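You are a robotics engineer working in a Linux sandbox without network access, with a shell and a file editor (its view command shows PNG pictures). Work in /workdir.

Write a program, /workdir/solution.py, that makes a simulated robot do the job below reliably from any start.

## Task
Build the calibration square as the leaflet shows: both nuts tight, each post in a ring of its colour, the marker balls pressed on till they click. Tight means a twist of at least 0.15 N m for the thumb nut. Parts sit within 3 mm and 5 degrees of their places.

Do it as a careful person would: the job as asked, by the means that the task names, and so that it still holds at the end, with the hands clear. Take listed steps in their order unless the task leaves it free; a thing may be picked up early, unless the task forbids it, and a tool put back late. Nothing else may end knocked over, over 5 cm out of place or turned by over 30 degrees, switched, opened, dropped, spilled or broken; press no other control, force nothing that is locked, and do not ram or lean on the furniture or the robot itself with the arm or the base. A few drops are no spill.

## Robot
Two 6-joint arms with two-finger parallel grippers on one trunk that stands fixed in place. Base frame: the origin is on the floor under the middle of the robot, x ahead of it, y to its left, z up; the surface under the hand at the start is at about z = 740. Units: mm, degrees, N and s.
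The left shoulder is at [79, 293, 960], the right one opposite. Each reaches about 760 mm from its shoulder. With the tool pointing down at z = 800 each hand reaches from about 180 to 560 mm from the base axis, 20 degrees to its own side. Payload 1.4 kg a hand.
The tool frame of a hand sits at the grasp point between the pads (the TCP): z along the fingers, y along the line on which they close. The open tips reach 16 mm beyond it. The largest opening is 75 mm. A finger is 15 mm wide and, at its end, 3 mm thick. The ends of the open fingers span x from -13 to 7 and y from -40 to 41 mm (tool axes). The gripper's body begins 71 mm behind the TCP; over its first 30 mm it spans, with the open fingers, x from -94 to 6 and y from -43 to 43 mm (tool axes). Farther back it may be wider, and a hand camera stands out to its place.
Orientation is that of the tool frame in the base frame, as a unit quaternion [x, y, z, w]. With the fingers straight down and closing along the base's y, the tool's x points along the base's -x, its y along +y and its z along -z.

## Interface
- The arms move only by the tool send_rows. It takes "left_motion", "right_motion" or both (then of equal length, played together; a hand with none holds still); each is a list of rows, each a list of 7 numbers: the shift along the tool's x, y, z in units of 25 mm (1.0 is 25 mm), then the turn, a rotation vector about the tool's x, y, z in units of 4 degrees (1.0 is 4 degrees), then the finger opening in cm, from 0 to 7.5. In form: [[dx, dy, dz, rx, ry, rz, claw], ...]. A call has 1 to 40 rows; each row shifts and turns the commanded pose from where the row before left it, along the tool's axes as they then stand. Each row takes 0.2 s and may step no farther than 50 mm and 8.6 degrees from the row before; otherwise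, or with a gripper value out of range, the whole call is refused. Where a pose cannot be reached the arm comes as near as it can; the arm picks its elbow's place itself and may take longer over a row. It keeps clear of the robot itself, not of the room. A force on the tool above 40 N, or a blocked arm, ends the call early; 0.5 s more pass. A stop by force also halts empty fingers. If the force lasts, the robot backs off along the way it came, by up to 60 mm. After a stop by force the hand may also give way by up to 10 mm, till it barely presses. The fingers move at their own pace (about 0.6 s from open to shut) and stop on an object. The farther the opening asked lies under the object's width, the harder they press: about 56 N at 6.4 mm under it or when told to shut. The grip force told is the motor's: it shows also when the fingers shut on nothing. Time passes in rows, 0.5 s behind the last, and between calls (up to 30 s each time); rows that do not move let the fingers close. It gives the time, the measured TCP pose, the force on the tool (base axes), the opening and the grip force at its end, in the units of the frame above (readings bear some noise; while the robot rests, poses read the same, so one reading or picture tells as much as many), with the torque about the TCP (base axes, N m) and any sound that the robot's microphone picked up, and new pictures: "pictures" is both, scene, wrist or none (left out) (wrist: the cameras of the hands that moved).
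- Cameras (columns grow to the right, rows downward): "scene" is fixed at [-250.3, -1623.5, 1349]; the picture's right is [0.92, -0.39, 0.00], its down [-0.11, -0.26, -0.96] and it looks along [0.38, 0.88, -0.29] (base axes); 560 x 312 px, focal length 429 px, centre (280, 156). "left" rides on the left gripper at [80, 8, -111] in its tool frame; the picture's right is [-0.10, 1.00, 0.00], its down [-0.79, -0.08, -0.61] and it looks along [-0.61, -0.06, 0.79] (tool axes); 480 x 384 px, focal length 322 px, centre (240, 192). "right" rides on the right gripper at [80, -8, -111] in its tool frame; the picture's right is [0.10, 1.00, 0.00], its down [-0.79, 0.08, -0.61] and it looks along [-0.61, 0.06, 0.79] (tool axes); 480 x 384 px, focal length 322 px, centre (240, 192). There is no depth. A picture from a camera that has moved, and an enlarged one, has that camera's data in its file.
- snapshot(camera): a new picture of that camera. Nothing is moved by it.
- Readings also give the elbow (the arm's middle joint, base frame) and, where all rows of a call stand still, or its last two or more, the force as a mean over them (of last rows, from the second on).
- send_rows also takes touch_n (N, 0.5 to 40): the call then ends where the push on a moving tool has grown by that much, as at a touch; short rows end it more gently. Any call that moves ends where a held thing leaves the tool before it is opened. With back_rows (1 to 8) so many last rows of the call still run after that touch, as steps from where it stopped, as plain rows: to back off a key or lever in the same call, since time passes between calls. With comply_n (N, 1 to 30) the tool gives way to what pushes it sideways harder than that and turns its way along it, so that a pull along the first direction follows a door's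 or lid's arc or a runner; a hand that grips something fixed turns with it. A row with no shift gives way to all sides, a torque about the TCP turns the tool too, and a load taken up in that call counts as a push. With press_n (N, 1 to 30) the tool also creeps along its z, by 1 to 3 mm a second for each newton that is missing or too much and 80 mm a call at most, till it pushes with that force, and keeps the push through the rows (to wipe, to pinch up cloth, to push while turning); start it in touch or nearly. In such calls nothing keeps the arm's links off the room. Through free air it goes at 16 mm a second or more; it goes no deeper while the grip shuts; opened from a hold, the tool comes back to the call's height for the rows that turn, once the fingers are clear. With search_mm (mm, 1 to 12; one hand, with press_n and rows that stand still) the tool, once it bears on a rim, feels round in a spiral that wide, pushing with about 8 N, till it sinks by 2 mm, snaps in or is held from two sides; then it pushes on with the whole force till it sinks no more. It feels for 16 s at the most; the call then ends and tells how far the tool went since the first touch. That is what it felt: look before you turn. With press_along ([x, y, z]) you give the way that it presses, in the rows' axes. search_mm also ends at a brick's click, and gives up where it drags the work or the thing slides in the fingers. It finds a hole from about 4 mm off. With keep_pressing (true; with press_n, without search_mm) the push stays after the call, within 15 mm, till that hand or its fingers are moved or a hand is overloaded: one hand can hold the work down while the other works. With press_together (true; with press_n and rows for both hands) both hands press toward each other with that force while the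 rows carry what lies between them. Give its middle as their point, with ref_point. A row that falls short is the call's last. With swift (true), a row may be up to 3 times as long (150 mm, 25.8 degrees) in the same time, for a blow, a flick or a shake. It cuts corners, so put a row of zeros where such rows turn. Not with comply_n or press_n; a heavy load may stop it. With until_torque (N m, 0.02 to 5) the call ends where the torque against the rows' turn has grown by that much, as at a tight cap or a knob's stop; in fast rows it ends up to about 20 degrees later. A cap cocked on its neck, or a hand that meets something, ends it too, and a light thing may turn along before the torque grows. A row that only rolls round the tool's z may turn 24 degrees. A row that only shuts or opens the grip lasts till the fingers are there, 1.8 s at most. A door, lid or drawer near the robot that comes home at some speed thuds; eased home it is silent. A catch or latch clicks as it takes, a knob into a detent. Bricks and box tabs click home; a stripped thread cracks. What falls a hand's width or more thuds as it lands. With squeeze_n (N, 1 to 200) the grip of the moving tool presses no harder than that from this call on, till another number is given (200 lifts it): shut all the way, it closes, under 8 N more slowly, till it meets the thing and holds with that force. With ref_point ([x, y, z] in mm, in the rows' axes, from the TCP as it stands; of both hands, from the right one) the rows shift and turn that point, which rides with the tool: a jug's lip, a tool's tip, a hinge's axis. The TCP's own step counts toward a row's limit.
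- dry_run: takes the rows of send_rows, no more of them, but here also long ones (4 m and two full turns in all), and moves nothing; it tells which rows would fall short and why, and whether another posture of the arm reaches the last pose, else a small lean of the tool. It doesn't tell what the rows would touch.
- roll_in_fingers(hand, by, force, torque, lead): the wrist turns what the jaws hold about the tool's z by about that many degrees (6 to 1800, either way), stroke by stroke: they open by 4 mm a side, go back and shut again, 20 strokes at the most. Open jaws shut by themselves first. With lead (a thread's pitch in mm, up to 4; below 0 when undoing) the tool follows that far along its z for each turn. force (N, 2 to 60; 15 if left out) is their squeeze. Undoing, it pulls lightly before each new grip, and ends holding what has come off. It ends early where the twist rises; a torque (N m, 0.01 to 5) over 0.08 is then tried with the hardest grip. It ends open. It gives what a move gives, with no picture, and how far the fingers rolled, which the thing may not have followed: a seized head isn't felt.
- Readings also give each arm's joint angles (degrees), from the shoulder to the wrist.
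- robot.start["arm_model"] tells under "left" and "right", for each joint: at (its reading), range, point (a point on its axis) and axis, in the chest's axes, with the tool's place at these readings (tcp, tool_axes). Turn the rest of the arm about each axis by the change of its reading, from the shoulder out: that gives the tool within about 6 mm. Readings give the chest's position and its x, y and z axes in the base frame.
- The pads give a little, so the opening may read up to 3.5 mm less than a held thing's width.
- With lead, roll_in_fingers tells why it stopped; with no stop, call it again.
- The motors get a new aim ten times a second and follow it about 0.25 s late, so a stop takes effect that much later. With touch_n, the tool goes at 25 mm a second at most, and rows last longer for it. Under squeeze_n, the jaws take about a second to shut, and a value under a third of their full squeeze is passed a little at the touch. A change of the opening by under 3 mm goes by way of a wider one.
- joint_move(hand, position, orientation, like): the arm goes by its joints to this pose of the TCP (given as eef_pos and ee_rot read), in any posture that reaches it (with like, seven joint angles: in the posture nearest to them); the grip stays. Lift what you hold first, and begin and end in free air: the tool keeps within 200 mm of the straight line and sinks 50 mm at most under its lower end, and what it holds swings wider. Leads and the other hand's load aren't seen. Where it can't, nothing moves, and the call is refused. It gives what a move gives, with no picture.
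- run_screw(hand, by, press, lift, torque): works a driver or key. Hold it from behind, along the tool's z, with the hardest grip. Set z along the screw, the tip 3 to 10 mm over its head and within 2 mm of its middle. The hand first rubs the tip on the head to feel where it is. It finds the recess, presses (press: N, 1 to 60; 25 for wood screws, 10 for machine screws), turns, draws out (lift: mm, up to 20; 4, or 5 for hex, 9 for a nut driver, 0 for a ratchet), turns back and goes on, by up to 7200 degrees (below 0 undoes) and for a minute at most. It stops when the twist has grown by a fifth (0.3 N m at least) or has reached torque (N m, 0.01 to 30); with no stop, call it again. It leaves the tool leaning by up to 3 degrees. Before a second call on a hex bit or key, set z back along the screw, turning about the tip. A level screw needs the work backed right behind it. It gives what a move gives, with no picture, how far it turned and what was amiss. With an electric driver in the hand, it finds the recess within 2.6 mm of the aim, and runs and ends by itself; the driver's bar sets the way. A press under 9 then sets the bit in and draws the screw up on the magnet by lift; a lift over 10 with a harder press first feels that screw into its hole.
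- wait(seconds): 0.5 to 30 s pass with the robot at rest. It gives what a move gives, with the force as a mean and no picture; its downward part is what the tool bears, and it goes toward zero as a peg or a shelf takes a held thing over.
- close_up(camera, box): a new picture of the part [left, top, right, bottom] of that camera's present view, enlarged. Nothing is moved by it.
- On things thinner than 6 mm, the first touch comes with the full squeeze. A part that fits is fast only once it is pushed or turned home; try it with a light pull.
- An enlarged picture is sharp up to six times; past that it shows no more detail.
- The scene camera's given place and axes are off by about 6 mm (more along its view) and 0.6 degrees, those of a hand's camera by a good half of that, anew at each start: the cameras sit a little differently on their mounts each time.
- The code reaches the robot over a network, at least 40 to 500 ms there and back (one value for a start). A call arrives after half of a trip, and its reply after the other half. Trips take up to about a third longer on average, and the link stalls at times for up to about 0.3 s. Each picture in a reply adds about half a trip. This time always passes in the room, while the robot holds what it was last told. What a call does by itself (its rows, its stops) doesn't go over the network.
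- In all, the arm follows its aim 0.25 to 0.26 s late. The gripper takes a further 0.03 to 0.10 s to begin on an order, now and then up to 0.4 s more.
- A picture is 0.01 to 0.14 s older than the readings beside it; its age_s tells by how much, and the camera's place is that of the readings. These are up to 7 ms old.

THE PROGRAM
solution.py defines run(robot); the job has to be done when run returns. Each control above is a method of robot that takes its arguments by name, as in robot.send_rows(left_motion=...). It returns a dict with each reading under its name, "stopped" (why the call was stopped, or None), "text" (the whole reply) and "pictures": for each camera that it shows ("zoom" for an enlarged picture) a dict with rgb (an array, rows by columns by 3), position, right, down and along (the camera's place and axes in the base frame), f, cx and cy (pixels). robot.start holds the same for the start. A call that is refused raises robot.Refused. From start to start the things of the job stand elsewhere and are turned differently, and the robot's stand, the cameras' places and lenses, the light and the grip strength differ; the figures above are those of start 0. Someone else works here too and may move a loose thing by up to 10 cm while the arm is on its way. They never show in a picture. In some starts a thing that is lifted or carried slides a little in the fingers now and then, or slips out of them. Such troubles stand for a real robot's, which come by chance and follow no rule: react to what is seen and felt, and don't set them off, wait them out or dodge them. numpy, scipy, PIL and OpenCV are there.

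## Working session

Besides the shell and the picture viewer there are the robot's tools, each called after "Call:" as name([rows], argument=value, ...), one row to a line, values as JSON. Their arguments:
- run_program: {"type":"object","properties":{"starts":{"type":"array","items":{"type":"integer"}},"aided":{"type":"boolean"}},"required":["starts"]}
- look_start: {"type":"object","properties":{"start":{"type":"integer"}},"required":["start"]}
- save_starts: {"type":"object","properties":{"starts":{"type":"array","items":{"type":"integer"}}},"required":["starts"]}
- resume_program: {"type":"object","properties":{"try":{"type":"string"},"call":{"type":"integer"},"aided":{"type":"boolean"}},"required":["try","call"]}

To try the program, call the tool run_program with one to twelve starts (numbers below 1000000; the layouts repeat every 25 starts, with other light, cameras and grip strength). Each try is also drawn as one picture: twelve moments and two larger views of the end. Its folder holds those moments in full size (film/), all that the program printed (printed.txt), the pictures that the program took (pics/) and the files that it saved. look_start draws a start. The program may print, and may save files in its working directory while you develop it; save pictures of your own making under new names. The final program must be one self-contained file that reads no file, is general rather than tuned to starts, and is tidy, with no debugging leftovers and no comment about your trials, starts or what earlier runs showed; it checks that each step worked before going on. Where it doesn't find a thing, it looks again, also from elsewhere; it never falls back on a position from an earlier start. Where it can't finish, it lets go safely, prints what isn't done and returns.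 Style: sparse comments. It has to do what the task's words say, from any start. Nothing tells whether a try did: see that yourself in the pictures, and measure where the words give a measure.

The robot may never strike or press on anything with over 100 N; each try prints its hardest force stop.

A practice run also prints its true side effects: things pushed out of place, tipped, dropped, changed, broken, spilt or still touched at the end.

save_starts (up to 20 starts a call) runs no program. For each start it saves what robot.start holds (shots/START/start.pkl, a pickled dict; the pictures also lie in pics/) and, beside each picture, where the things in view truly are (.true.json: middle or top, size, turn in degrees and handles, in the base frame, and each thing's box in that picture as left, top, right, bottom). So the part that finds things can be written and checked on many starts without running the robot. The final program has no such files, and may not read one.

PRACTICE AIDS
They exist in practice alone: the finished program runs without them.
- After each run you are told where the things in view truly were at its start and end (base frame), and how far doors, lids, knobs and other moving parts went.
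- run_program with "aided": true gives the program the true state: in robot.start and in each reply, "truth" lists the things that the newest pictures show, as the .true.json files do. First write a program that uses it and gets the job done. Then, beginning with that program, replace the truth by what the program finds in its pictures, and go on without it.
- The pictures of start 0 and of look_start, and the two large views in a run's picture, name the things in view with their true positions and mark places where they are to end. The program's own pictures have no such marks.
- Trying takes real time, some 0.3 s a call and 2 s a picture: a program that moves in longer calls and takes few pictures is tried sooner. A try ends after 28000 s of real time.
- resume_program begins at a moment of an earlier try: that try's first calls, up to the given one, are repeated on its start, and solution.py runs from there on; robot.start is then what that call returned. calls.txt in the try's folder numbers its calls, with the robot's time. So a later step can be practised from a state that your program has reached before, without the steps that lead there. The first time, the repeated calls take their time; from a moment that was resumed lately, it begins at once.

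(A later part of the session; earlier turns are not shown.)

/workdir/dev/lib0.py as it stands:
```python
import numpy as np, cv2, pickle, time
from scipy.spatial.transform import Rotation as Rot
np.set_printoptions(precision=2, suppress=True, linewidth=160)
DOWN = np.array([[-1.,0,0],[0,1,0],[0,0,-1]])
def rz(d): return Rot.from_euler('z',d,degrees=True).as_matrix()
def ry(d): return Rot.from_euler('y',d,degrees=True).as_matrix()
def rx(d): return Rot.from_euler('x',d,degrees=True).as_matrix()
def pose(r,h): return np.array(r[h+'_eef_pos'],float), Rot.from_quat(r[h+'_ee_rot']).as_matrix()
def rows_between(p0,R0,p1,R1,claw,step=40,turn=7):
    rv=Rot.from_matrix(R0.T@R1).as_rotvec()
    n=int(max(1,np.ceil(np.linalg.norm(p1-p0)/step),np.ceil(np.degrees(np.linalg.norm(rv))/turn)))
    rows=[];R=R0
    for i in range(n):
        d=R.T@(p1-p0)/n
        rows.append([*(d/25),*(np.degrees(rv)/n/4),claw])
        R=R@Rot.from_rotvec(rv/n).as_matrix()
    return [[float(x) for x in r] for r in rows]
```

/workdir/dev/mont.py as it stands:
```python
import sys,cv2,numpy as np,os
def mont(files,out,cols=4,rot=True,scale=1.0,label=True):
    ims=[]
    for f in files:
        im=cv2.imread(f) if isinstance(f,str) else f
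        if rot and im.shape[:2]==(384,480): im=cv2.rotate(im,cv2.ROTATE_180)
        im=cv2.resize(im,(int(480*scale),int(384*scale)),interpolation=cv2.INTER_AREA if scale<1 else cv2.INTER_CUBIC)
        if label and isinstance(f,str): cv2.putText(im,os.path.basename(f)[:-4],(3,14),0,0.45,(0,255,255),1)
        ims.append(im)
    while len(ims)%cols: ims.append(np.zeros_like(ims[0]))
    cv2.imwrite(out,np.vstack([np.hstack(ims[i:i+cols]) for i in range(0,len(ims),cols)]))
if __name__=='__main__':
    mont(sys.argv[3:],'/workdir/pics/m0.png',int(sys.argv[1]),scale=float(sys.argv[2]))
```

View /workdir/pics/m0.png

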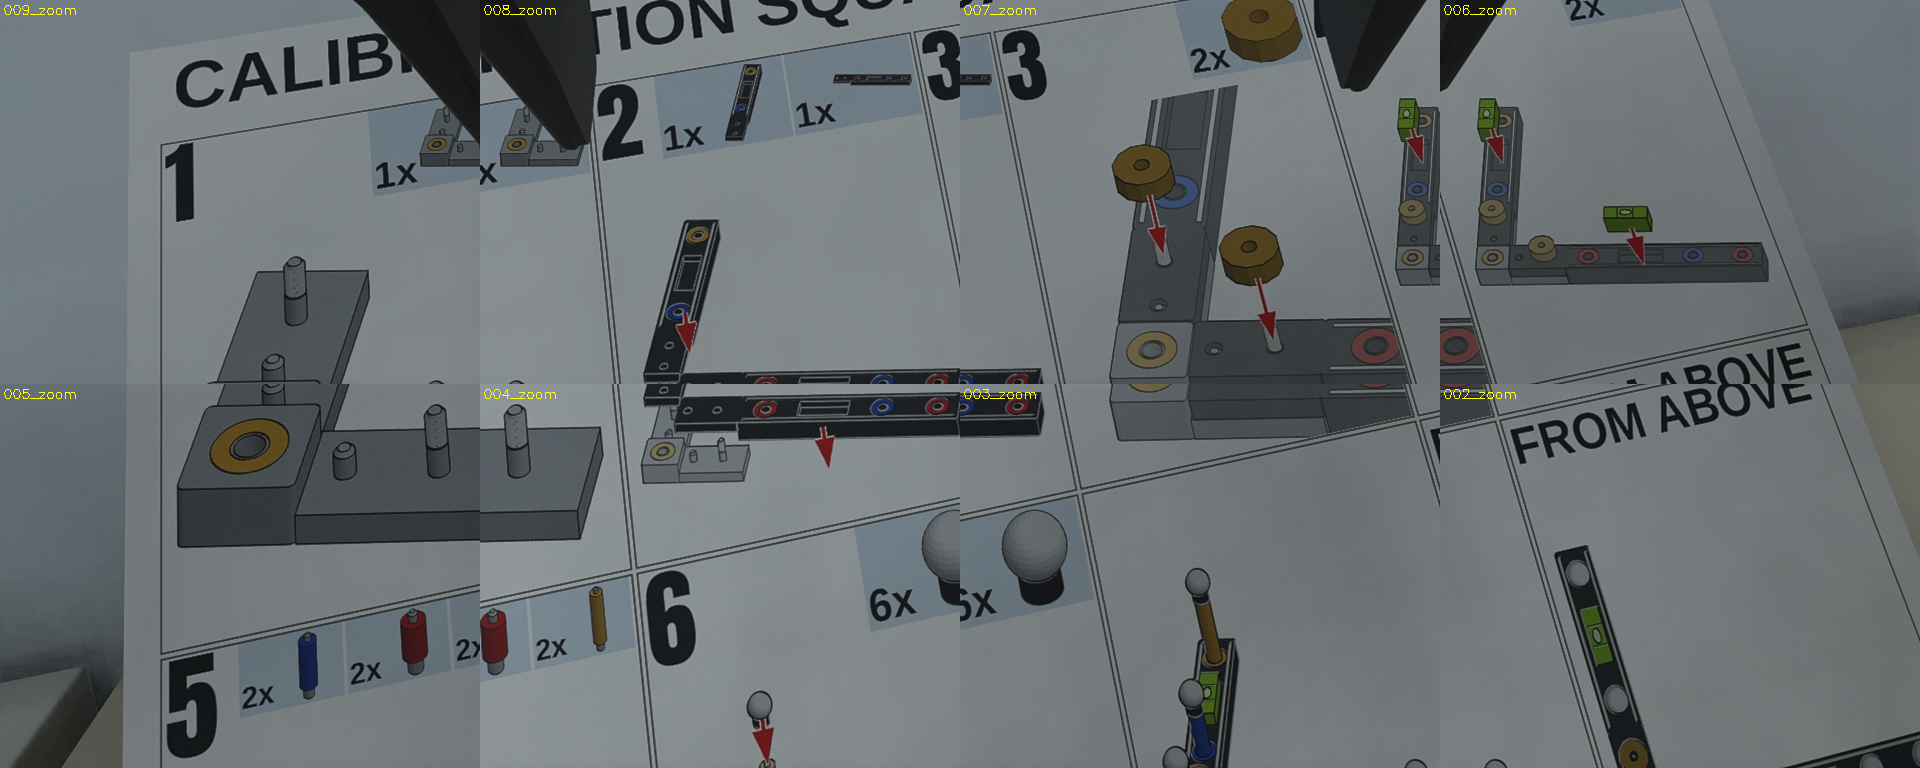

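View /workdir/pics/m1.png

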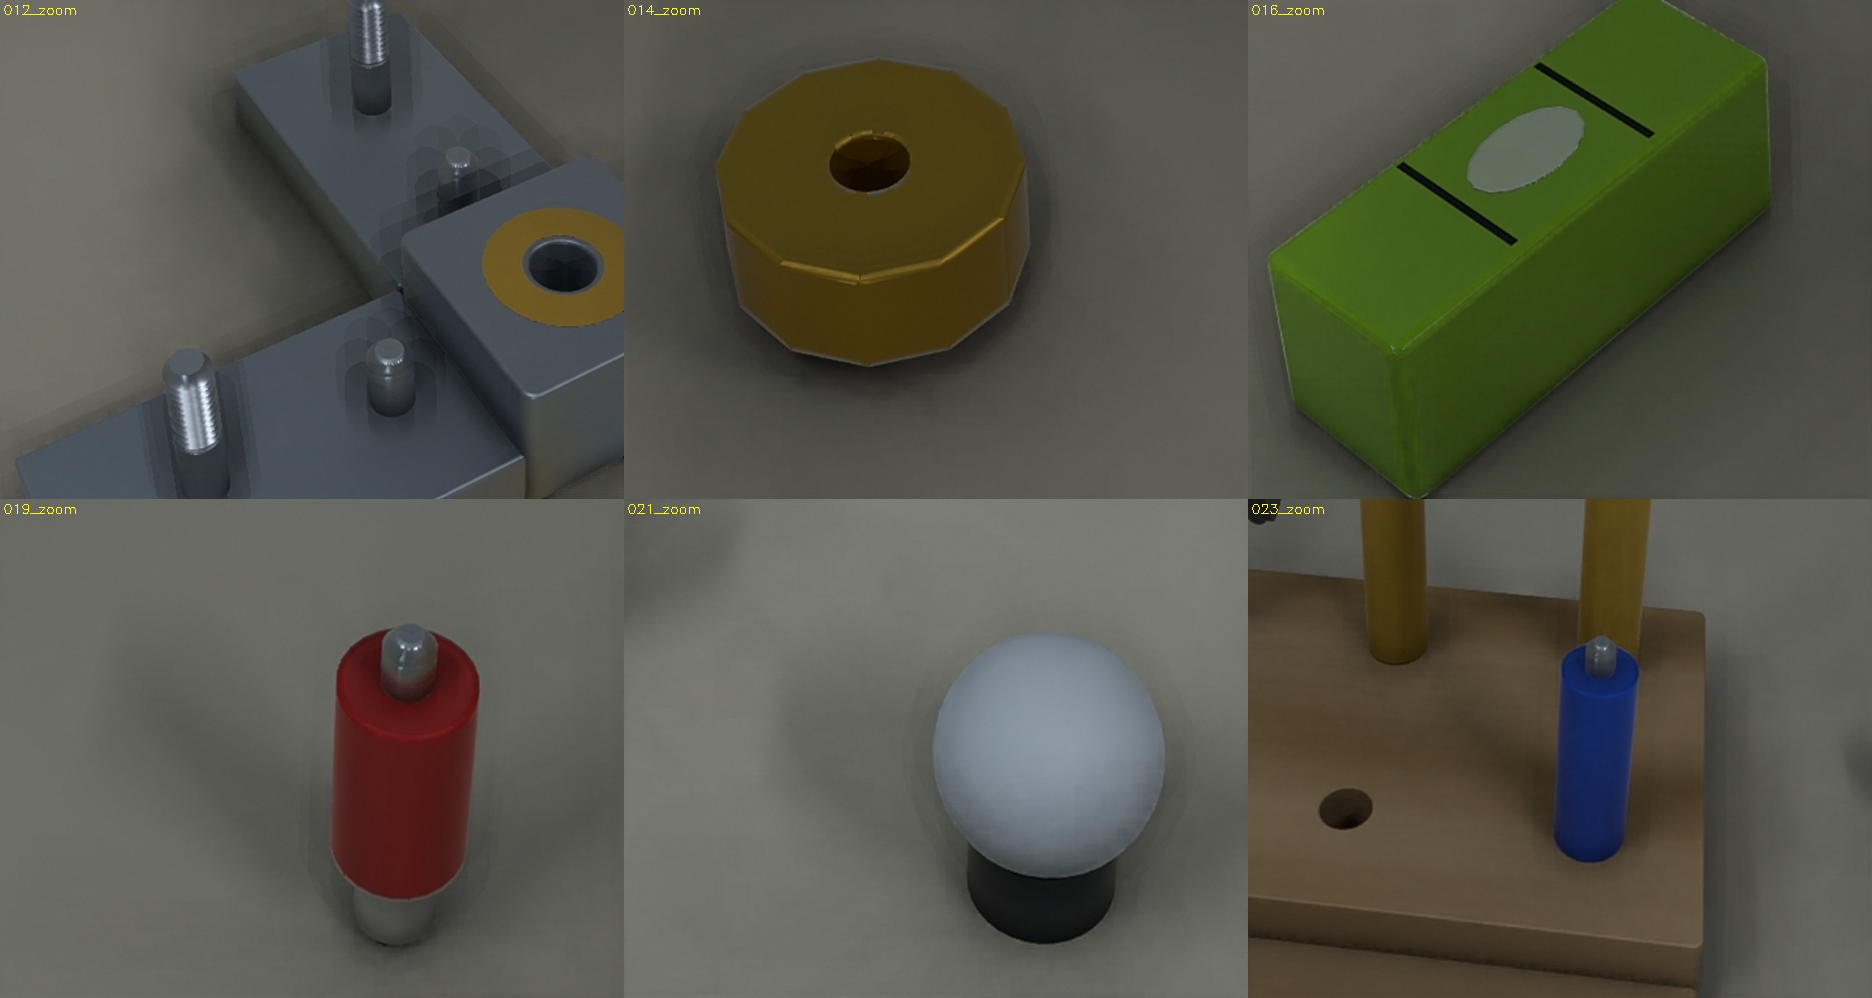

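```bash
cd /workdir
cat dev/lib0.py > solution.py; cat >> solution.py <<'E'
def run(robot):
    r=robot.start
    t0=time.time()
    log=[('start',None,r)]
    C={h:pose(r,h) for h in('left','right')}
    rng=np.random.default_rng(1)
    def go(h,p,R,pics='none'):
        p=np.array(p,float)
        rows=rows_between(*C[h],p,R,7.5)
        d=robot.dry_run(**{h+'_motion':rows})
        if 'every row' not in d['text']:
            return None
        r=robot.send_rows(**{h+'_motion':rows+[[0,0,0,0,0,0,7.5]]*2},pictures=pics)
        C[h]=(p,R)
        log.append((h,(p,R),r))
        return r
    for h,s in (('left',1),('right',-1)):
        o='right' if h=='left' else 'left'
        go(o,(200,-s*520,980),DOWN)
        n=0
        while n<24:
            p=(rng.uniform(230,480),rng.uniform(-120,300) if s>0 else rng.uniform(-400,60),rng.uniform(870,980))
            az=np.degrees(np.arctan2(p[1]-s*300,p[0]-60))
            R=rz(az+rng.uniform(-80,80)+s*20)@ry(rng.uniform(-15,10))@rx(rng.uniform(-10,10))@DOWN
            if go(h,p,R,'wrist'): n+=1
    pickle.dump(log,open('log.pkl','wb'))
    print('real',time.time()-t0)
E
```

```text
(no output)
```

Call:
run_program(starts=[0,3,8], aided=true)

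```text
start 0: the program ran to its end; ended at 161 s after 112 calls; force stops 0; side effects: none; picture: runs/005_start0/film.png
truly, at the start (base frame, mm): corner piece middle [492.0, 277.0, 756.0], turned 17.0 degrees; long arm middle [500.0, 22.0, 750.0], turned -102.0 degrees; short arm middle [341.0, -32.0, 750.0], turned 16.0 degrees; spirit level middle [265.0, 81.0, 749.0], turned 169.0 degrees; spirit level middle [393.0, 75.0, 749.0], turned 126.0 degrees; tall gold post middle [517.0, -332.0, 786.0], turned -92.0 degrees; short red post middle [277.0, -243.0, 759.0], turned -102.0 degrees; medium blue post middle [471.0, -376.0, 775.0], turned -92.0 degrees; short red post middle [462.0, -218.0, 759.0], turned 11.0 degrees; tall gold post middle [516.0, -377.0, 786.0], turned -92.0 degrees; thumb nut middle [356.0, 304.0, 747.0], turned -133.0 degrees; thumb nut middle [337.0, 100.0, 747.0], turned -24.0 degrees; marker ball middle [342.0, -501.0, 754.0], turned 94.0 degrees; marker ball middle [531.0, -142.0, 754.0], turned 34.0 degrees; marker ball middle [304.0, -189.0, 754.0], turned -112.0 degrees; marker ball middle [493.0, -454.0, 754.0], turned 28.0 degrees
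truly, at the end (base frame, mm): corner piece middle [492.0, 277.0, 756.0], turned 17.0 degrees; long arm middle [500.0, 22.0, 750.0], turned -102.0 degrees; short arm middle [341.0, -32.0, 750.0], turned 16.0 degrees; spirit level middle [265.0, 81.0, 749.0], turned 169.0 degrees; spirit level middle [393.0, 75.0, 749.0], turned 126.0 degrees; tall gold post middle [517.0, -332.0, 786.0], turned -92.0 degrees; short red post middle [277.0, -243.0, 759.0], turned -102.0 degrees; medium blue post middle [471.0, -376.0, 775.0], turned -92.0 degrees; short red post middle [462.0, -218.0, 759.0], turned 11.0 degrees; medium blue post middle [519.0, -287.0, 775.0], turned -92.0 degrees; tall gold post middle [516.0, -377.0, 786.0], turned -92.0 degrees; thumb nut middle [337.0, 100.0, 747.0], turned -24.0 degrees; marker ball middle [342.0, -501.0, 754.0], turned 94.0 degrees; marker ball middle [531.0, -142.0, 754.0], turned 34.0 degrees; marker ball middle [335.0, -135.0, 754.0], turned 72.0 degrees; marker ball middle [304.0, -189.0, 754.0], turned -112.0 degrees
real 175.70737552642822

start 3: the program ran to its end; ended at 162 s after 112 calls; force stops 0; side effects: none; picture: runs/005_start3/film.png
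truly, at the start (base frame, mm): corner piece middle [308.0, 61.0, 756.0], turned -170.0 degrees; long arm middle [436.0, 38.0, 750.0], turned -108.0 degrees; short arm middle [339.0, 224.0, 750.0], turned 4.0 degrees; spirit level middle [329.0, 278.0, 749.0], turned -14.0 degrees; spirit level middle [356.0, 363.0, 749.0], turned -163.0 degrees; tall gold post middle [526.0, -263.0, 786.0], turned -89.0 degrees; short red post middle [222.0, -136.0, 759.0], turned -112.0 degrees; medium blue post middle [482.0, -309.0, 775.0], turned -89.0 degrees; short red post middle [635.0, -344.0, 759.0], turned 61.0 degrees; medium blue post middle [525.0, -218.0, 775.0], turned -89.0 degrees; tall gold post middle [527.0, -308.0, 786.0], turned -89.0 degrees; thumb nut middle [220.0, 346.0, 747.0], turned -167.0 degrees; thumb nut middle [533.0, 159.0, 747.0], turned 14.0 degrees; marker ball middle [545.0, -104.0, 754.0], turned -56.0 degrees; marker ball middle [600.0, -253.0, 754.0], turned 138.0 degrees; marker ball middle [496.0, -143.0, 754.0], turned 41.0 degrees
truly, at the end (base frame, mm): corner piece middle [308.0, 61.0, 756.0], turned -170.0 degrees; long arm middle [436.0, 38.0, 750.0], turned -108.0 degrees; short arm middle [339.0, 224.0, 750.0], turned 4.0 degrees; spirit level middle [329.0, 278.0, 749.0], turned -14.0 degrees; spirit level middle [356.0, 363.0, 749.0], turned -163.0 degrees; tall gold post middle [526.0, -263.0, 786.0], turned -89.0 degrees; short red post middle [222.0, -136.0, 759.0], turned -112.0 degrees; medium blue post middle [482.0, -309.0, 775.0], turned -89.0 degrees; tall gold post middle [527.0, -308.0, 786.0], turned -89.0 degrees; thumb nut middle [220.0, 346.0, 747.0], turned -167.0 degrees; thumb nut middle [533.0, 159.0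, 747.0], turned 14.0 degrees; marker ball middle [545.0, -104.0, 754.0], turned -56.0 degrees; marker ball middle [496.0, -143.0, 754.0], turned 41.0 degrees; marker ball middle [409.0, -393.0, 754.0], turned -43.0 degrees; marker ball middle [325.0, -102.0, 754.0], turned -107.0 degrees; marker ball middle [447.0, -126.0, 754.0], turned 118.0 degrees
real 177.96679878234863

start 8: the program ran to its end; ended at 156 s after 112 calls; force stops 0; side effects: none; picture: runs/005_start8/film.png
truly, at the start (base frame, mm): corner piece middle [563.0, 105.0, 756.0], turned -135.0 degrees; long arm middle [540.0, -100.0, 750.0], turned -90.0 degrees; short arm middle [306.0, 189.0, 750.0], turned -100.0 degrees; spirit level middle [402.0, -37.0, 749.0], turned 125.0 degrees; spirit level middle [396.0, 340.0, 749.0], turned 149.0 degrees; tall gold post middle [591.0, -340.0, 786.0], turned -92.0 degrees; short red post middle [419.0, -231.0, 759.0], turned 147.0 degrees; medium blue post middle [545.0, -384.0, 775.0], turned -92.0 degrees; short red post middle [444.0, 104.0, 759.0], turned 90.0 degrees; medium blue post middle [593.0, -295.0, 775.0], turned -92.0 degrees; tall gold post middle [590.0, -385.0, 786.0], turned -92.0 degrees; thumb nut middle [471.0, -188.0, 747.0], turned 25.0 degrees; thumb nut middle [374.0, 116.0, 747.0], turned -17.0 degrees; marker ball middle [276.0, -334.0, 754.0], turned -27.0 degrees; marker ball middle [352.0, -242.0, 754.0], turned 164.0 degrees; marker ball middle [400.0, -173.0, 754.0], turned -83.0 degrees
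truly, at the end (base frame, mm): corner piece middle [563.0, 105.0, 756.0], turned -135.0 degrees; long arm middle [540.0, -100.0, 750.0], turned -90.0 degrees; short arm middle [306.0, 189.0, 750.0], turned -100.0 degrees; spirit level middle [402.0, -37.0, 749.0], turned 125.0 degrees; spirit level middle [396.0, 340.0, 749.0], turned 149.0 degrees; tall gold post middle [591.0, -340.0, 786.0], turned -92.0 degrees; short red post middle [419.0, -231.0, 759.0], turned 147.0 degrees; medium blue post middle [593.0, -295.0, 775.0], turned -92.0 degrees; thumb nut middle [471.0, -188.0, 747.0], turned 25.0 degrees; marker ball middle [276.0, -334.0, 754.0], turned -27.0 degrees; marker ball middle [352.0, -242.0, 754.0], turned 164.0 degrees; marker ball middle [400.0, -173.0, 754.0], turned -83.0 degrees; marker ball middle [316.0, -95.0, 754.0], turned -42.0 degrees; marker holder middle [521.0, -338.0, 749.0], turned -92.0 degrees; green dongle middle [501.0, 640.0, 770.0], turned -90.0 degrees; red dongle middle [537.0, 640.0, 770.0], turned -90.0 degrees
real 178.1003658771515
```

```bash
cd /workdir; ls runs runs/005*
```

```text
runs:
002_start1
003_start0
004_start0
005_start0
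005_start3
005_start8

runs/005_start0:
calls.txt
film
film.png
log.pkl
pics
printed.txt
solution.py

runs/005_start3:
calls.txt
film
film.png
log.pkl
pics
printed.txt
solution.py

runs/005_start8:
calls.txt
film
film.png
log.pkl
pics
printed.txt
solution.py
```

```bash
cd /workdir; cat > dev/fk0.py <<'E'
import sys;sys.path.insert(0,'/workdir/dev')
from lib0 import *
def fk(m,q):
    R=np.array(m['tool_axes']).T; p=np.array(m['tcp'],float)
    for i in range(6,-1,-1):
        a=np.array(m['axis'][i])
        if not a.any(): continue
        J=Rot.from_rotvec(a/np.linalg.norm(a)*np.radians(q[i]-m['at'][i])).as_matrix()
        o=np.array(m['point'][i]); p=o+J@(p-o); R=J@R
    return p,R
if __name__=='__main__':
  for s in (0,3):
    log=pickle.load(open(f'runs/005_start{s}/log.pkl','rb'))
    M=log[0][2]['arm_model']
    for h,c,r in log[2::5]:
        p,R=fk(M[h],r[h+'_joint angles']); p=p+r['chest position']
        p1,R1=pose(r,h)
        pic=r['pictures'].get(h)
        if pic is None: continue
        Rc=np.array([pic['right'],pic['down'],pic['along']]).T
        print(h,p-p1,np.degrees(Rot.from_matrix(R@R1.T).as_rotvec()),p1-c[0],R1.T@(pic['position']-p1),np.degrees(Rot.from_matrix(R1.T@Rc).as_rotvec()),r['chest position'],pic['age_s'])
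  for s in (0,3,8):
    log=pickle.load(open(f'runs/005_start{s}/log.pkl','rb'))
    for h in ('left','right'):
        m=log[0][2]['arm_model'][h]
        # zero pose
        R=np.eye(3);t=np.zeros(3);out=[]
        for i in range(7):
            a=np.array(m['axis'][i])
            if not a.any(): continue
            o=R@np.array(m['point'][i])+t; a=R@a; out.append((o.round(1).tolist(),a.round(3).tolist()))
            J=Rot.from_rotvec(-a/np.linalg.norm(a)*np.radians(m['at'][i])).as_matrix()
            R=J@R;t=o+J@(t-o)
        print(h,out,R@m['tcp']+t,(R@np.array(m['tool_axes']).T).round(3).tolist())
E
python3 dev/fk0.py; python3 - <<'E'
import sys,glob;sys.path.insert(0,'/workdir/dev')
from mont import mont
z=sorted(glob.glob('/workdir/runs/005_start0/pics/*t.png'))
mont(z[2::4],'/workdir/pics/m0.png')
E
```

```text
left [0.16 0.16 0.23] [-0.06 -0.1   0.13] [ 0.34 -2.19 -1.46] [  80.08    8.3  -110.35] [-28.32 -31.31  91.69] [0.0, -0.0, 959.9] 0.036
left [-0.1   0.02 -0.02] [ 0.01  0.03 -0.1 ] [ 3.22 -0.74  0.44] [  80.46    8.13 -110.5 ] [-28.36 -31.39  91.74] [0.0, -0.0, 959.9] 0.038
left [-0.29  0.13 -0.15] [ 0.08  0.02 -0.  ] [-9.78  1.07  0.35] [  80.86    8.17 -110.41] [-28.41 -31.47  91.7 ] [0.0, -0.0, 959.9] 0.025
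left [-0.15  0.13 -0.41] [0.03 0.05 0.14] [-9.12  6.26 -0.55] [  80.44    8.1  -110.11] [-28.4  -31.4   91.65] [0.0, -0.0, 959.9] 0.027
left [-0.14 -0.16  0.16] [0.03 0.14 0.06] [-5.37  7.3   0.96] [  80.4     7.77 -110.64] [-28.34 -31.39  91.68] [0.0, -0.0, 959.9] 0.028
right [0.14 0.26 0.09] [0.04 0.02 0.01] [ 0.4  -2.32  2.4 ] [  81.45   -8.26 -111.08] [-30.51 -27.66  81.06] [0.0, -0.0, 959.9] 0.019
right [-0.02  0.16  0.04] [-0.01  0.04  0.16] [-1.58  1.15 -2.4 ] [  80.79   -9.22 -110.9 ] [-30.56 -27.76  81.01] [0.0, -0.0, 959.9] 0.024
right [-0.01  0.1  -0.03] [-0.    0.02  0.08] [-2.7   1.54  1.76] [  79.67   -8.81 -110.82] [-30.6  -27.77  81.03] [0.0, -0.0, 959.9] 0.048
right [0.06 0.24 0.12] [-0.07 -0.05  0.1 ] [-1.57  3.88  1.48] [  79.63   -8.46 -110.9 ] [-30.7  -27.75  81.02] [0.0, -0.0, 959.9] 0.027
right [-0.03 -0.39  0.12] [-0.    0.08  0.02] [0.01 0.57 0.7 ] [  80.8    -9.04 -111.28] [-30.52 -27.73  81.05] [0.0, -0.0, 959.9] 0.045
left [-0.01 -0.14 -0.29] [0.01 0.08 0.04] [ 0.54 -2.39 -0.56] [  80.67    7.37 -110.35] [-28.57 -31.34  91.59] [-0.0, -0.1, 960.1] 0.021
left [-0.06  0.06 -0.11] [ 0.03 -0.03  0.02] [ 1.72 -0.84  0.54] [  80.77    7.62 -110.4 ] [-28.52 -31.37  91.67] [-0.0, -0.1, 960.1] 0.026
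left [-0.65 -0.24 -0.09] [-0.02  0.1  -0.09] [-7.48  1.97  0.65] [  80.71    7.66 -110.33] [-28.43 -31.39  91.69] [-0.0, -0.1, 960.1] 0.031
left [-0.38 -0.44 -0.06] [-0.02  0.04 -0.01] [-10.72   7.46   0.15] [  80.59    7.78 -110.29] [-28.49 -31.35  91.69] [-0.0, -0.1, 960.1] 0.042
left [0.02 0.21 0.03] [-0.09  0.01  0.11] [-6.27  7.5   1.06] [  80.46    7.77 -110.23] [-28.4  -31.41  91.65] [-0.0, -0.1, 960.1] 0.053
right [-0.5  -0.14  0.34] [-0.06  0.03  0.06] [-0.   -0.42  4.  ] [  79.9    -8.61 -111.11] [-30.55 -27.66  80.99] [-0.0, -0.1, 960.1] 0.029
right [-0.09 -0.15  0.4 ] [-0.05 -0.03  0.03] [-1.78  0.35 -2.6 ] [  79.79   -7.22 -111.23] [-30.64 -27.73  81.02] [-0.0, -0.1, 960.1] 0.057
right [0.29 0.5  0.63] [ 0.08 -0.   -0.02] [-1.5   0.44  3.86] [  80.17   -6.7  -111.24] [-30.51 -27.66  81.04] [-0.0, -0.1, 960.1] 0.046
right [-0.07 -0.1   0.45] [ 0.02 -0.03  0.01] [-1.57  3.58  3.18] [  80.77   -7.1  -110.97] [-30.56 -27.62  81.  ] [-0.0, -0.1, 960.1] 0.025
right [ 0.26 -0.29  0.32] [ 0.05 -0.02 -0.08] [-1.69  2.97  2.4 ] [  79.6    -8.08 -110.6 ] [-30.68 -27.64  81.09] [-0.0, -0.1, 960.1] 0.025
left [([60.0, 300.0, -40.9], [0.0, 0.0, -1.0]), ([80.0, 300.0, -0.0], [-0.0, 1.0, 0.0]), ([80.0, 300.0, 264.0], [-0.0, 1.0, -0.0]), ([20.0, 300.0, 509.0], [-0.0, 1.0, -0.0]), ([-19.5, 299.9, 583.1], [-1.0, -0.0, 0.0]), ([20.0, 264.7, 583.1], [0.0, 1.0, -0.0])] [ 63.96 133.66 583.11] [[1.0, 0.0, -0.0], [-0.0, 0.0, -1.0], [-0.0, 1.0, 0.0]]
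right [([60.0, -300.0, -40.9], [0.0, 0.0, 1.0]), ([80.0, -299.9, 0.0], [0.0, 1.0, 0.0]), ([80.0, -299.9, 264.0], [0.0, 1.0, 0.0]), ([19.9, -300.0, 509.0], [0.0, 1.0, -0.0]), ([-19.6, -300.0, 583.0], [1.0, -0.0, -0.0]), ([19.9, -264.7, 583.0], [0.0, 1.0, -0.0])] [  63.95 -133.7   582.96] [[1.0, 0.0, 0.0], [-0.0, -0.0, 1.0], [0.0, -1.0, -0.0]]
left [([60.0, 300.0, -40.9], [0.0, 0.0, -1.0]), ([80.0, 300.0, 0.0], [0.0, 1.0, 0.0]), ([80.0, 299.9, 264.0], [0.0, 1.0, 0.0]), ([20.0, 300.0, 509.0], [0.0, 1.0, 0.0]), ([-19.5, 300.0, 583.0], [-1.0, -0.0, 0.0]), ([20.0, 264.6, 582.9], [-0.0, 1.0, -0.0])] [ 64.   133.6  582.93] [[1.0, 0.0, 0.0], [0.0, 0.0, -1.0], [-0.0, 1.0, 0.0]]
right [([60.0, -300.0, -40.9], [0.0, 0.0, 1.0]), ([80.0, -300.0, 0.0], [-0.0, 1.0, 0.0]), ([80.0, -300.0, 264.0], [-0.0, 1.0, 0.0]), ([20.0, -299.9, 509.1], [-0.0, 1.0, -0.0]), ([-19.5, -300.0, 583.1], [1.0, 0.0, 0.0]), ([20.0, -264.8, 583.1], [-0.0, 1.0, 0.0])] [  63.97 -133.77  583.05] [[1.0, 0.0, -0.0], [0.0, 0.0, 1.0], [0.0, -1.0, 0.0]]
left [([60.0, 300.0, -40.9], [0.0, 0.0, -1.0]), ([80.0, 300.0, 0.0], [-0.0, 1.0, 0.0]), ([80.0, 300.0, 264.0], [-0.0, 1.0, 0.0]), ([20.0, 300.0, 509.0], [-0.0, 1.0, 0.0]), ([-19.5, 300.0, 583.0], [-1.0, -0.0, 0.0]), ([20.0, 264.7, 583.0], [-0.0, 1.0, -0.0])] [ 64.01 133.68 583.08] [[1.0, 0.0, 0.0], [0.0, 0.0, -1.0], [-0.0, 1.0, 0.0]]
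right [([60.0, -300.0, -40.9], [0.0, 0.0, 1.0]), ([80.0, -300.0, 0.0], [0.0, 1.0, 0.0]), ([80.0, -300.0, 264.0], [0.0, 1.0, -0.0]), ([20.0, -300.0, 509.0], [0.0, 1.0, -0.0]), ([-19.5, -300.0, 583.1], [1.0, -0.0, 0.0]), ([20.0, -264.7, 583.1], [0.0, 1.0, -0.0])] [  63.94 -133.68  583.13] [[1.0, 0.0, 0.0], [-0.0, -0.0, 1.0], [0.0, -1.0, -0.0]]
```

View /workdir/pics/m0.png

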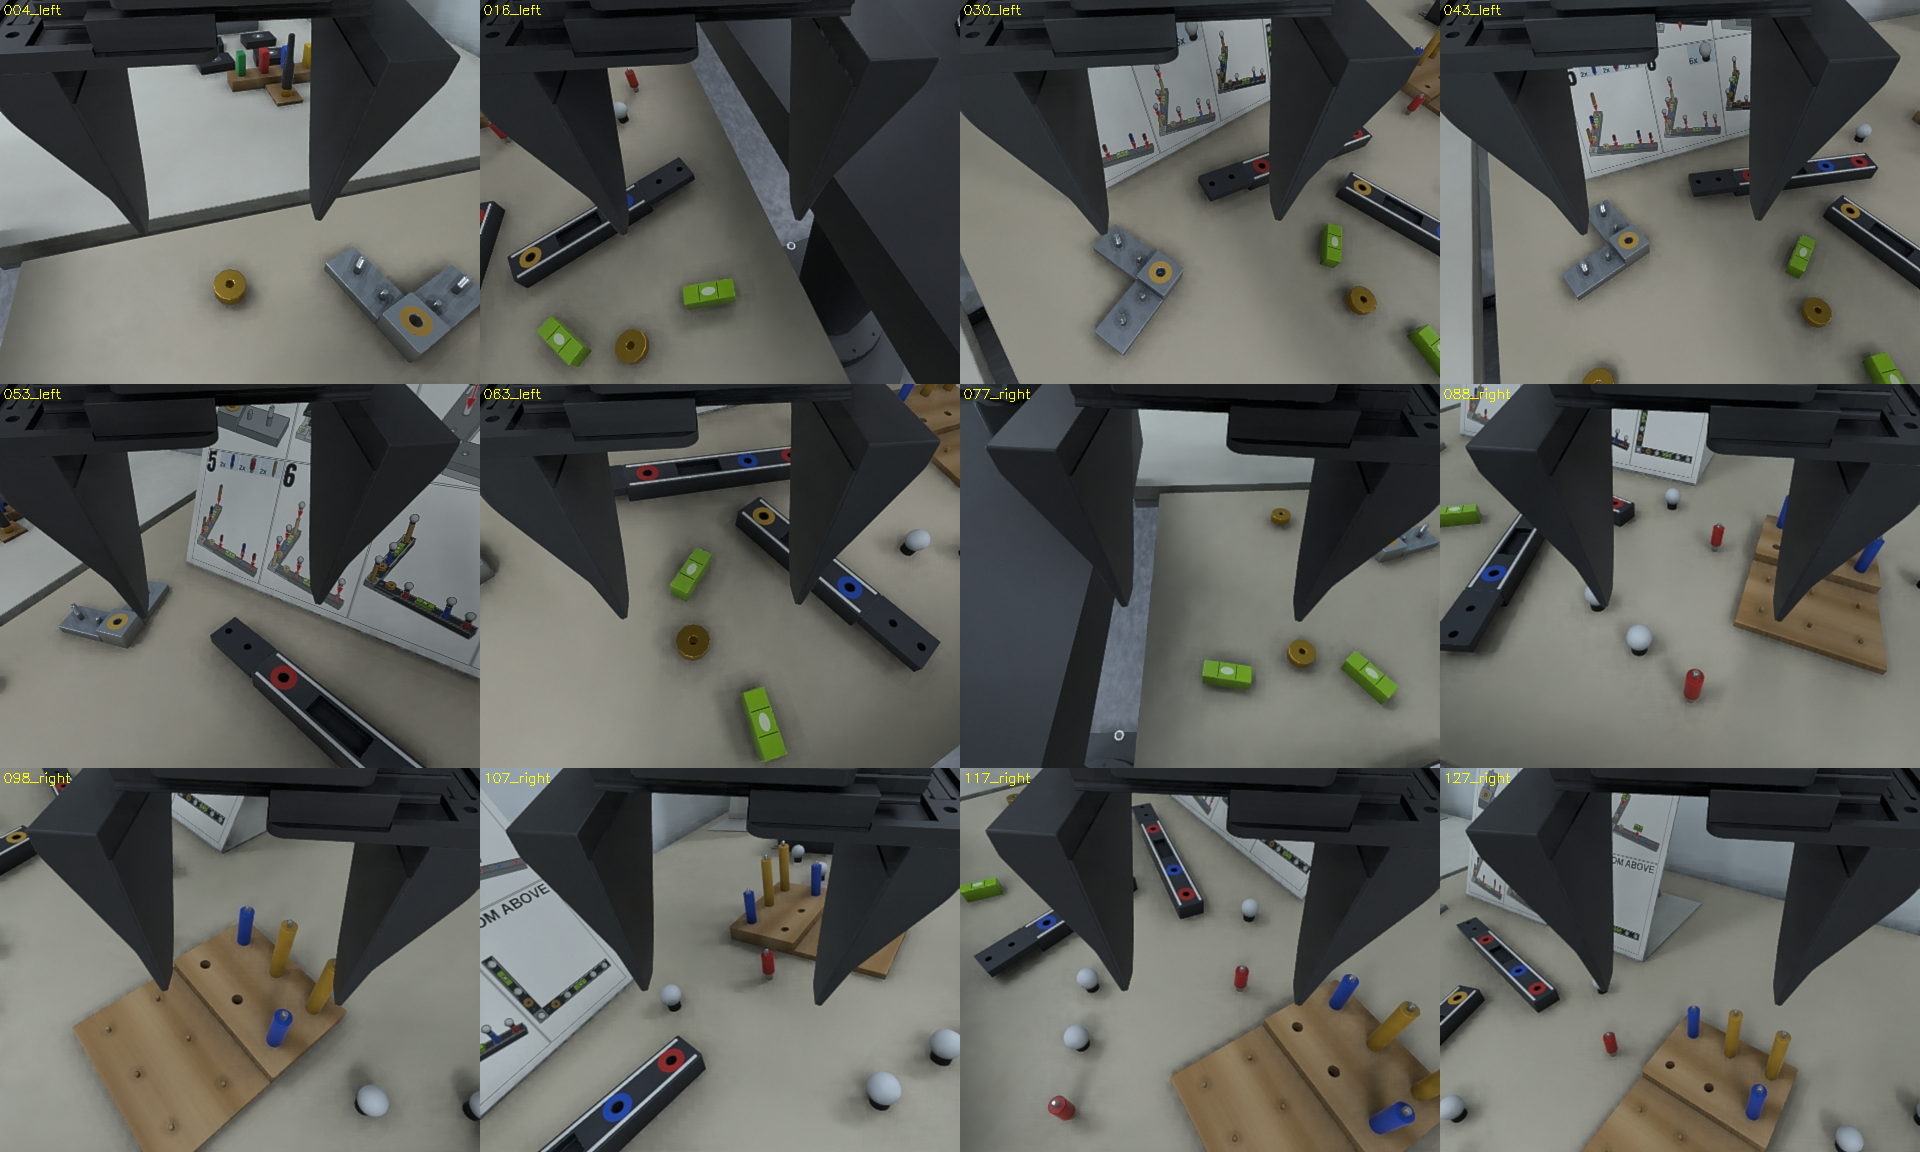

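```bash
cd /workdir; cat > dev/col0.py <<'E'
import sys;sys.path.insert(0,'/workdir/dev')
from lib0 import *
import json
def table_colour(rgb):
    a=rgb[:200].reshape(-1,3).astype(float)+1
    u=np.log(a[:,0]/a[:,1]);v=np.log(a[:,2]/a[:,1])
    m=(abs(u)<.25)&(v<.05)&(v>-.35)&(a[:,1]>70)
    return np.median(a[m],0)
if __name__=='__main__':
  out={}
  for s in range(20):
    d=pickle.load(open(f'shots/{s}/start.pkl','rb'))
    line=''
    for h in('left','right'):
        rgb=d['pictures'][h]['rgb'];t=table_colour(rgb)
        g=cv2.cvtColor(rgb,cv2.COLOR_RGB2GRAY).astype(float)
        noise=np.median(abs(g-cv2.GaussianBlur(g,(0,0),1.5))[:150])
        line+=f' {h} {t} n{noise:.2f} fing {np.median(rgb[250:290,90:130].reshape(-1,3),0)}'
        for x in json.load(open(f'shots/{s}/pics/000_{h}.true.json'))['things']:
            if 'box' in x:
                b=x['box'];c=rgb[(b[1]+b[3])//2-2:(b[1]+b[3])//2+3,(b[0]+b[2])//2-2:(b[0]+b[2])//2+3].reshape(-1,3)
                if x['name']=='thumb nut': c=rgb[(b[1]+b[3])//2-1:(b[1]+b[3])//2+2,b[0]+3:b[0]+6].reshape(-1,3)
                if x['name']=='spirit level': c=rgb[b[1]:b[3],b[0]:b[2]].reshape(-1,3);c=c[c[:,2]<.5*c[:,1]]
                if len(c): out.setdefault(x['name'],[]).append((np.median(c,0)+1)/t)
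    print(s,line)
  for k,v in out.items():
    v=np.array(v);print(k,len(v),np.percentile(v,25,0),np.median(v,0),np.percentile(v,75,0))
E
python3 dev/col0.py; python3 -c "
import pickle
log=pickle.load(open('/workdir/runs/005_start0/log.pkl','rb'))
print(log[5][2]['truth'][:3])"
```

```text
0  left [136. 135. 124.] n0.64 fing [33. 36. 39.] right [134. 135. 127.] n0.67 fing [31. 33. 33.]
1  left [161. 152. 136.] n0.65 fing [45. 45. 45.] right [138. 135. 122.] n0.66 fing [34. 35. 33.]
2  left [133. 130. 115.] n0.66 fing [30. 31. 30.] right [145. 147. 133.] n0.83 fing [37. 39. 37.]
3  left [137. 128. 111.] n0.80 fing [33. 32. 30.] right [154. 146. 130.] n0.63 fing [33. 32. 29.]
4  left [135. 128. 116.] n0.67 fing [31. 31. 31.] right [130. 125. 112.] n0.56 fing [41. 42. 42.]
5  left [157. 155. 143.] n0.58 fing [38. 40. 41.] right [163. 159. 142.] n0.59 fing [44. 45. 43.]
6  left [122. 124. 116.] n0.61 fing [31. 34. 35.] right [131. 126. 113.] n0.74 fing [34. 33. 31.]
7  left [120. 123. 111.] n0.53 fing [24. 26. 26.] right [143. 139. 121.] n0.60 fing [34. 33. 30.]
8  left [114. 115. 104.] n0.59 fing [25. 28. 28.] right [156. 145. 123.] n0.67 fing [41. 39. 36.]
9  left [161. 157. 137.] n0.62 fing [40. 40. 38.] right [159. 154. 136.] n0.72 fing [40. 40. 37.]
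10  left [119. 116. 104.] n0.65 fing [29. 30. 29.] right [128. 125. 111.] n0.62 fing [35. 36. 34.]
11  left [138. 136. 127.] n0.51 fing [36. 38. 40.] right [127. 126. 120.] n0.75 fing [32. 34. 35.]
12  left [131. 126. 115.] n0.67 fing [28. 28. 28.] right [114. 111.  99.] n0.60 fing [25. 24. 24.]
13  left [115. 115. 103.] n0.54 fing [23. 24. 23.] right [146. 150. 138.] n0.62 fing [31. 32. 31.]
14  left [142. 138. 119.] n0.64 fing [32. 32. 30.] right [185. 179. 158.] n0.74 fing [44. 44. 40.]
15  left [128. 119. 105.] n0.59 fing [33. 33. 32.] right [140. 131. 115.] n0.58 fing [39. 38. 37.]
16  left [153. 153. 141.] n0.57 fing [43. 46. 47.] right [150. 152. 141.] n0.72 fing [41. 44. 45.]
17  left [169. 169. 155.] n0.99 fing [44. 47. 46.] right [176. 178. 167.] n0.90 fing [46. 49. 48.]
18  left [196. 201. 194.] n0.72 fing [49. 52. 54.] right [165. 164. 149.] n0.66 fing [42. 44. 42.]
19  left [155. 147. 133.] n0.83 fing [43. 44. 45.] right [119. 116. 113.] n1.07 fing [41. 41. 39.]
corner piece 28 [0.4  0.44 0.45] [0.49 0.53 0.6 ] [0.65 0.67 0.72]
long arm 36 [0.25 0.26 0.29] [0.3  0.32 0.36] [0.4  0.36 0.42]
short arm 22 [0.2  0.22 0.31] [0.28 0.31 0.38] [0.33 0.4  0.47]
spirit level 37 [0.58 0.8  0.25] [0.69 0.98 0.29] [0.75 1.06 0.32]
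thumb nut 42 [0.63 0.52 0.17] [0.75 0.62 0.23] [0.82 0.67 0.26]
marker ball 63 [0.91 0.98 1.1 ] [1.02 1.09 1.24] [1.14 1.22 1.38]
tall gold post 26 [0.8  0.63 0.25] [0.84 0.66 0.27] [0.88 0.7  0.29]
short red post 41 [0.68 0.23 0.21] [0.73 0.24 0.23] [0.78 0.26 0.26]
medium blue post 32 [0.21 0.33 0.77] [0.22 0.36 0.89] [0.24 0.39 0.94]
blue data lead 1 [1.03 1.03 1.03] [1.03 1.03 1.03] [1.03 1.03 1.03]
[{'name': 'corner piece', 'centre': [492.0, 277.0, 756.0], 'size': [88.0, 88.0, 32.0], 'yaw': 17.0, 'tilt': 0, 'foot_top_z': [740.0, 772.0]}, {'name': 'long arm', 'centre': [500.0, 22.0, 750.0], 'size': [253.0, 32.0, 20.0], 'yaw': -102.0, 'tilt': 0, 'foot_top_z': [740.0, 760.0]}, {'name': 'short arm', 'centre': [341.0, -32.0, 750.0], 'size': [198.0, 32.0, 20.0], 'yaw': 16.0, 'tilt': 0, 'foot_top_z': [740.0, 760.0]}]
```

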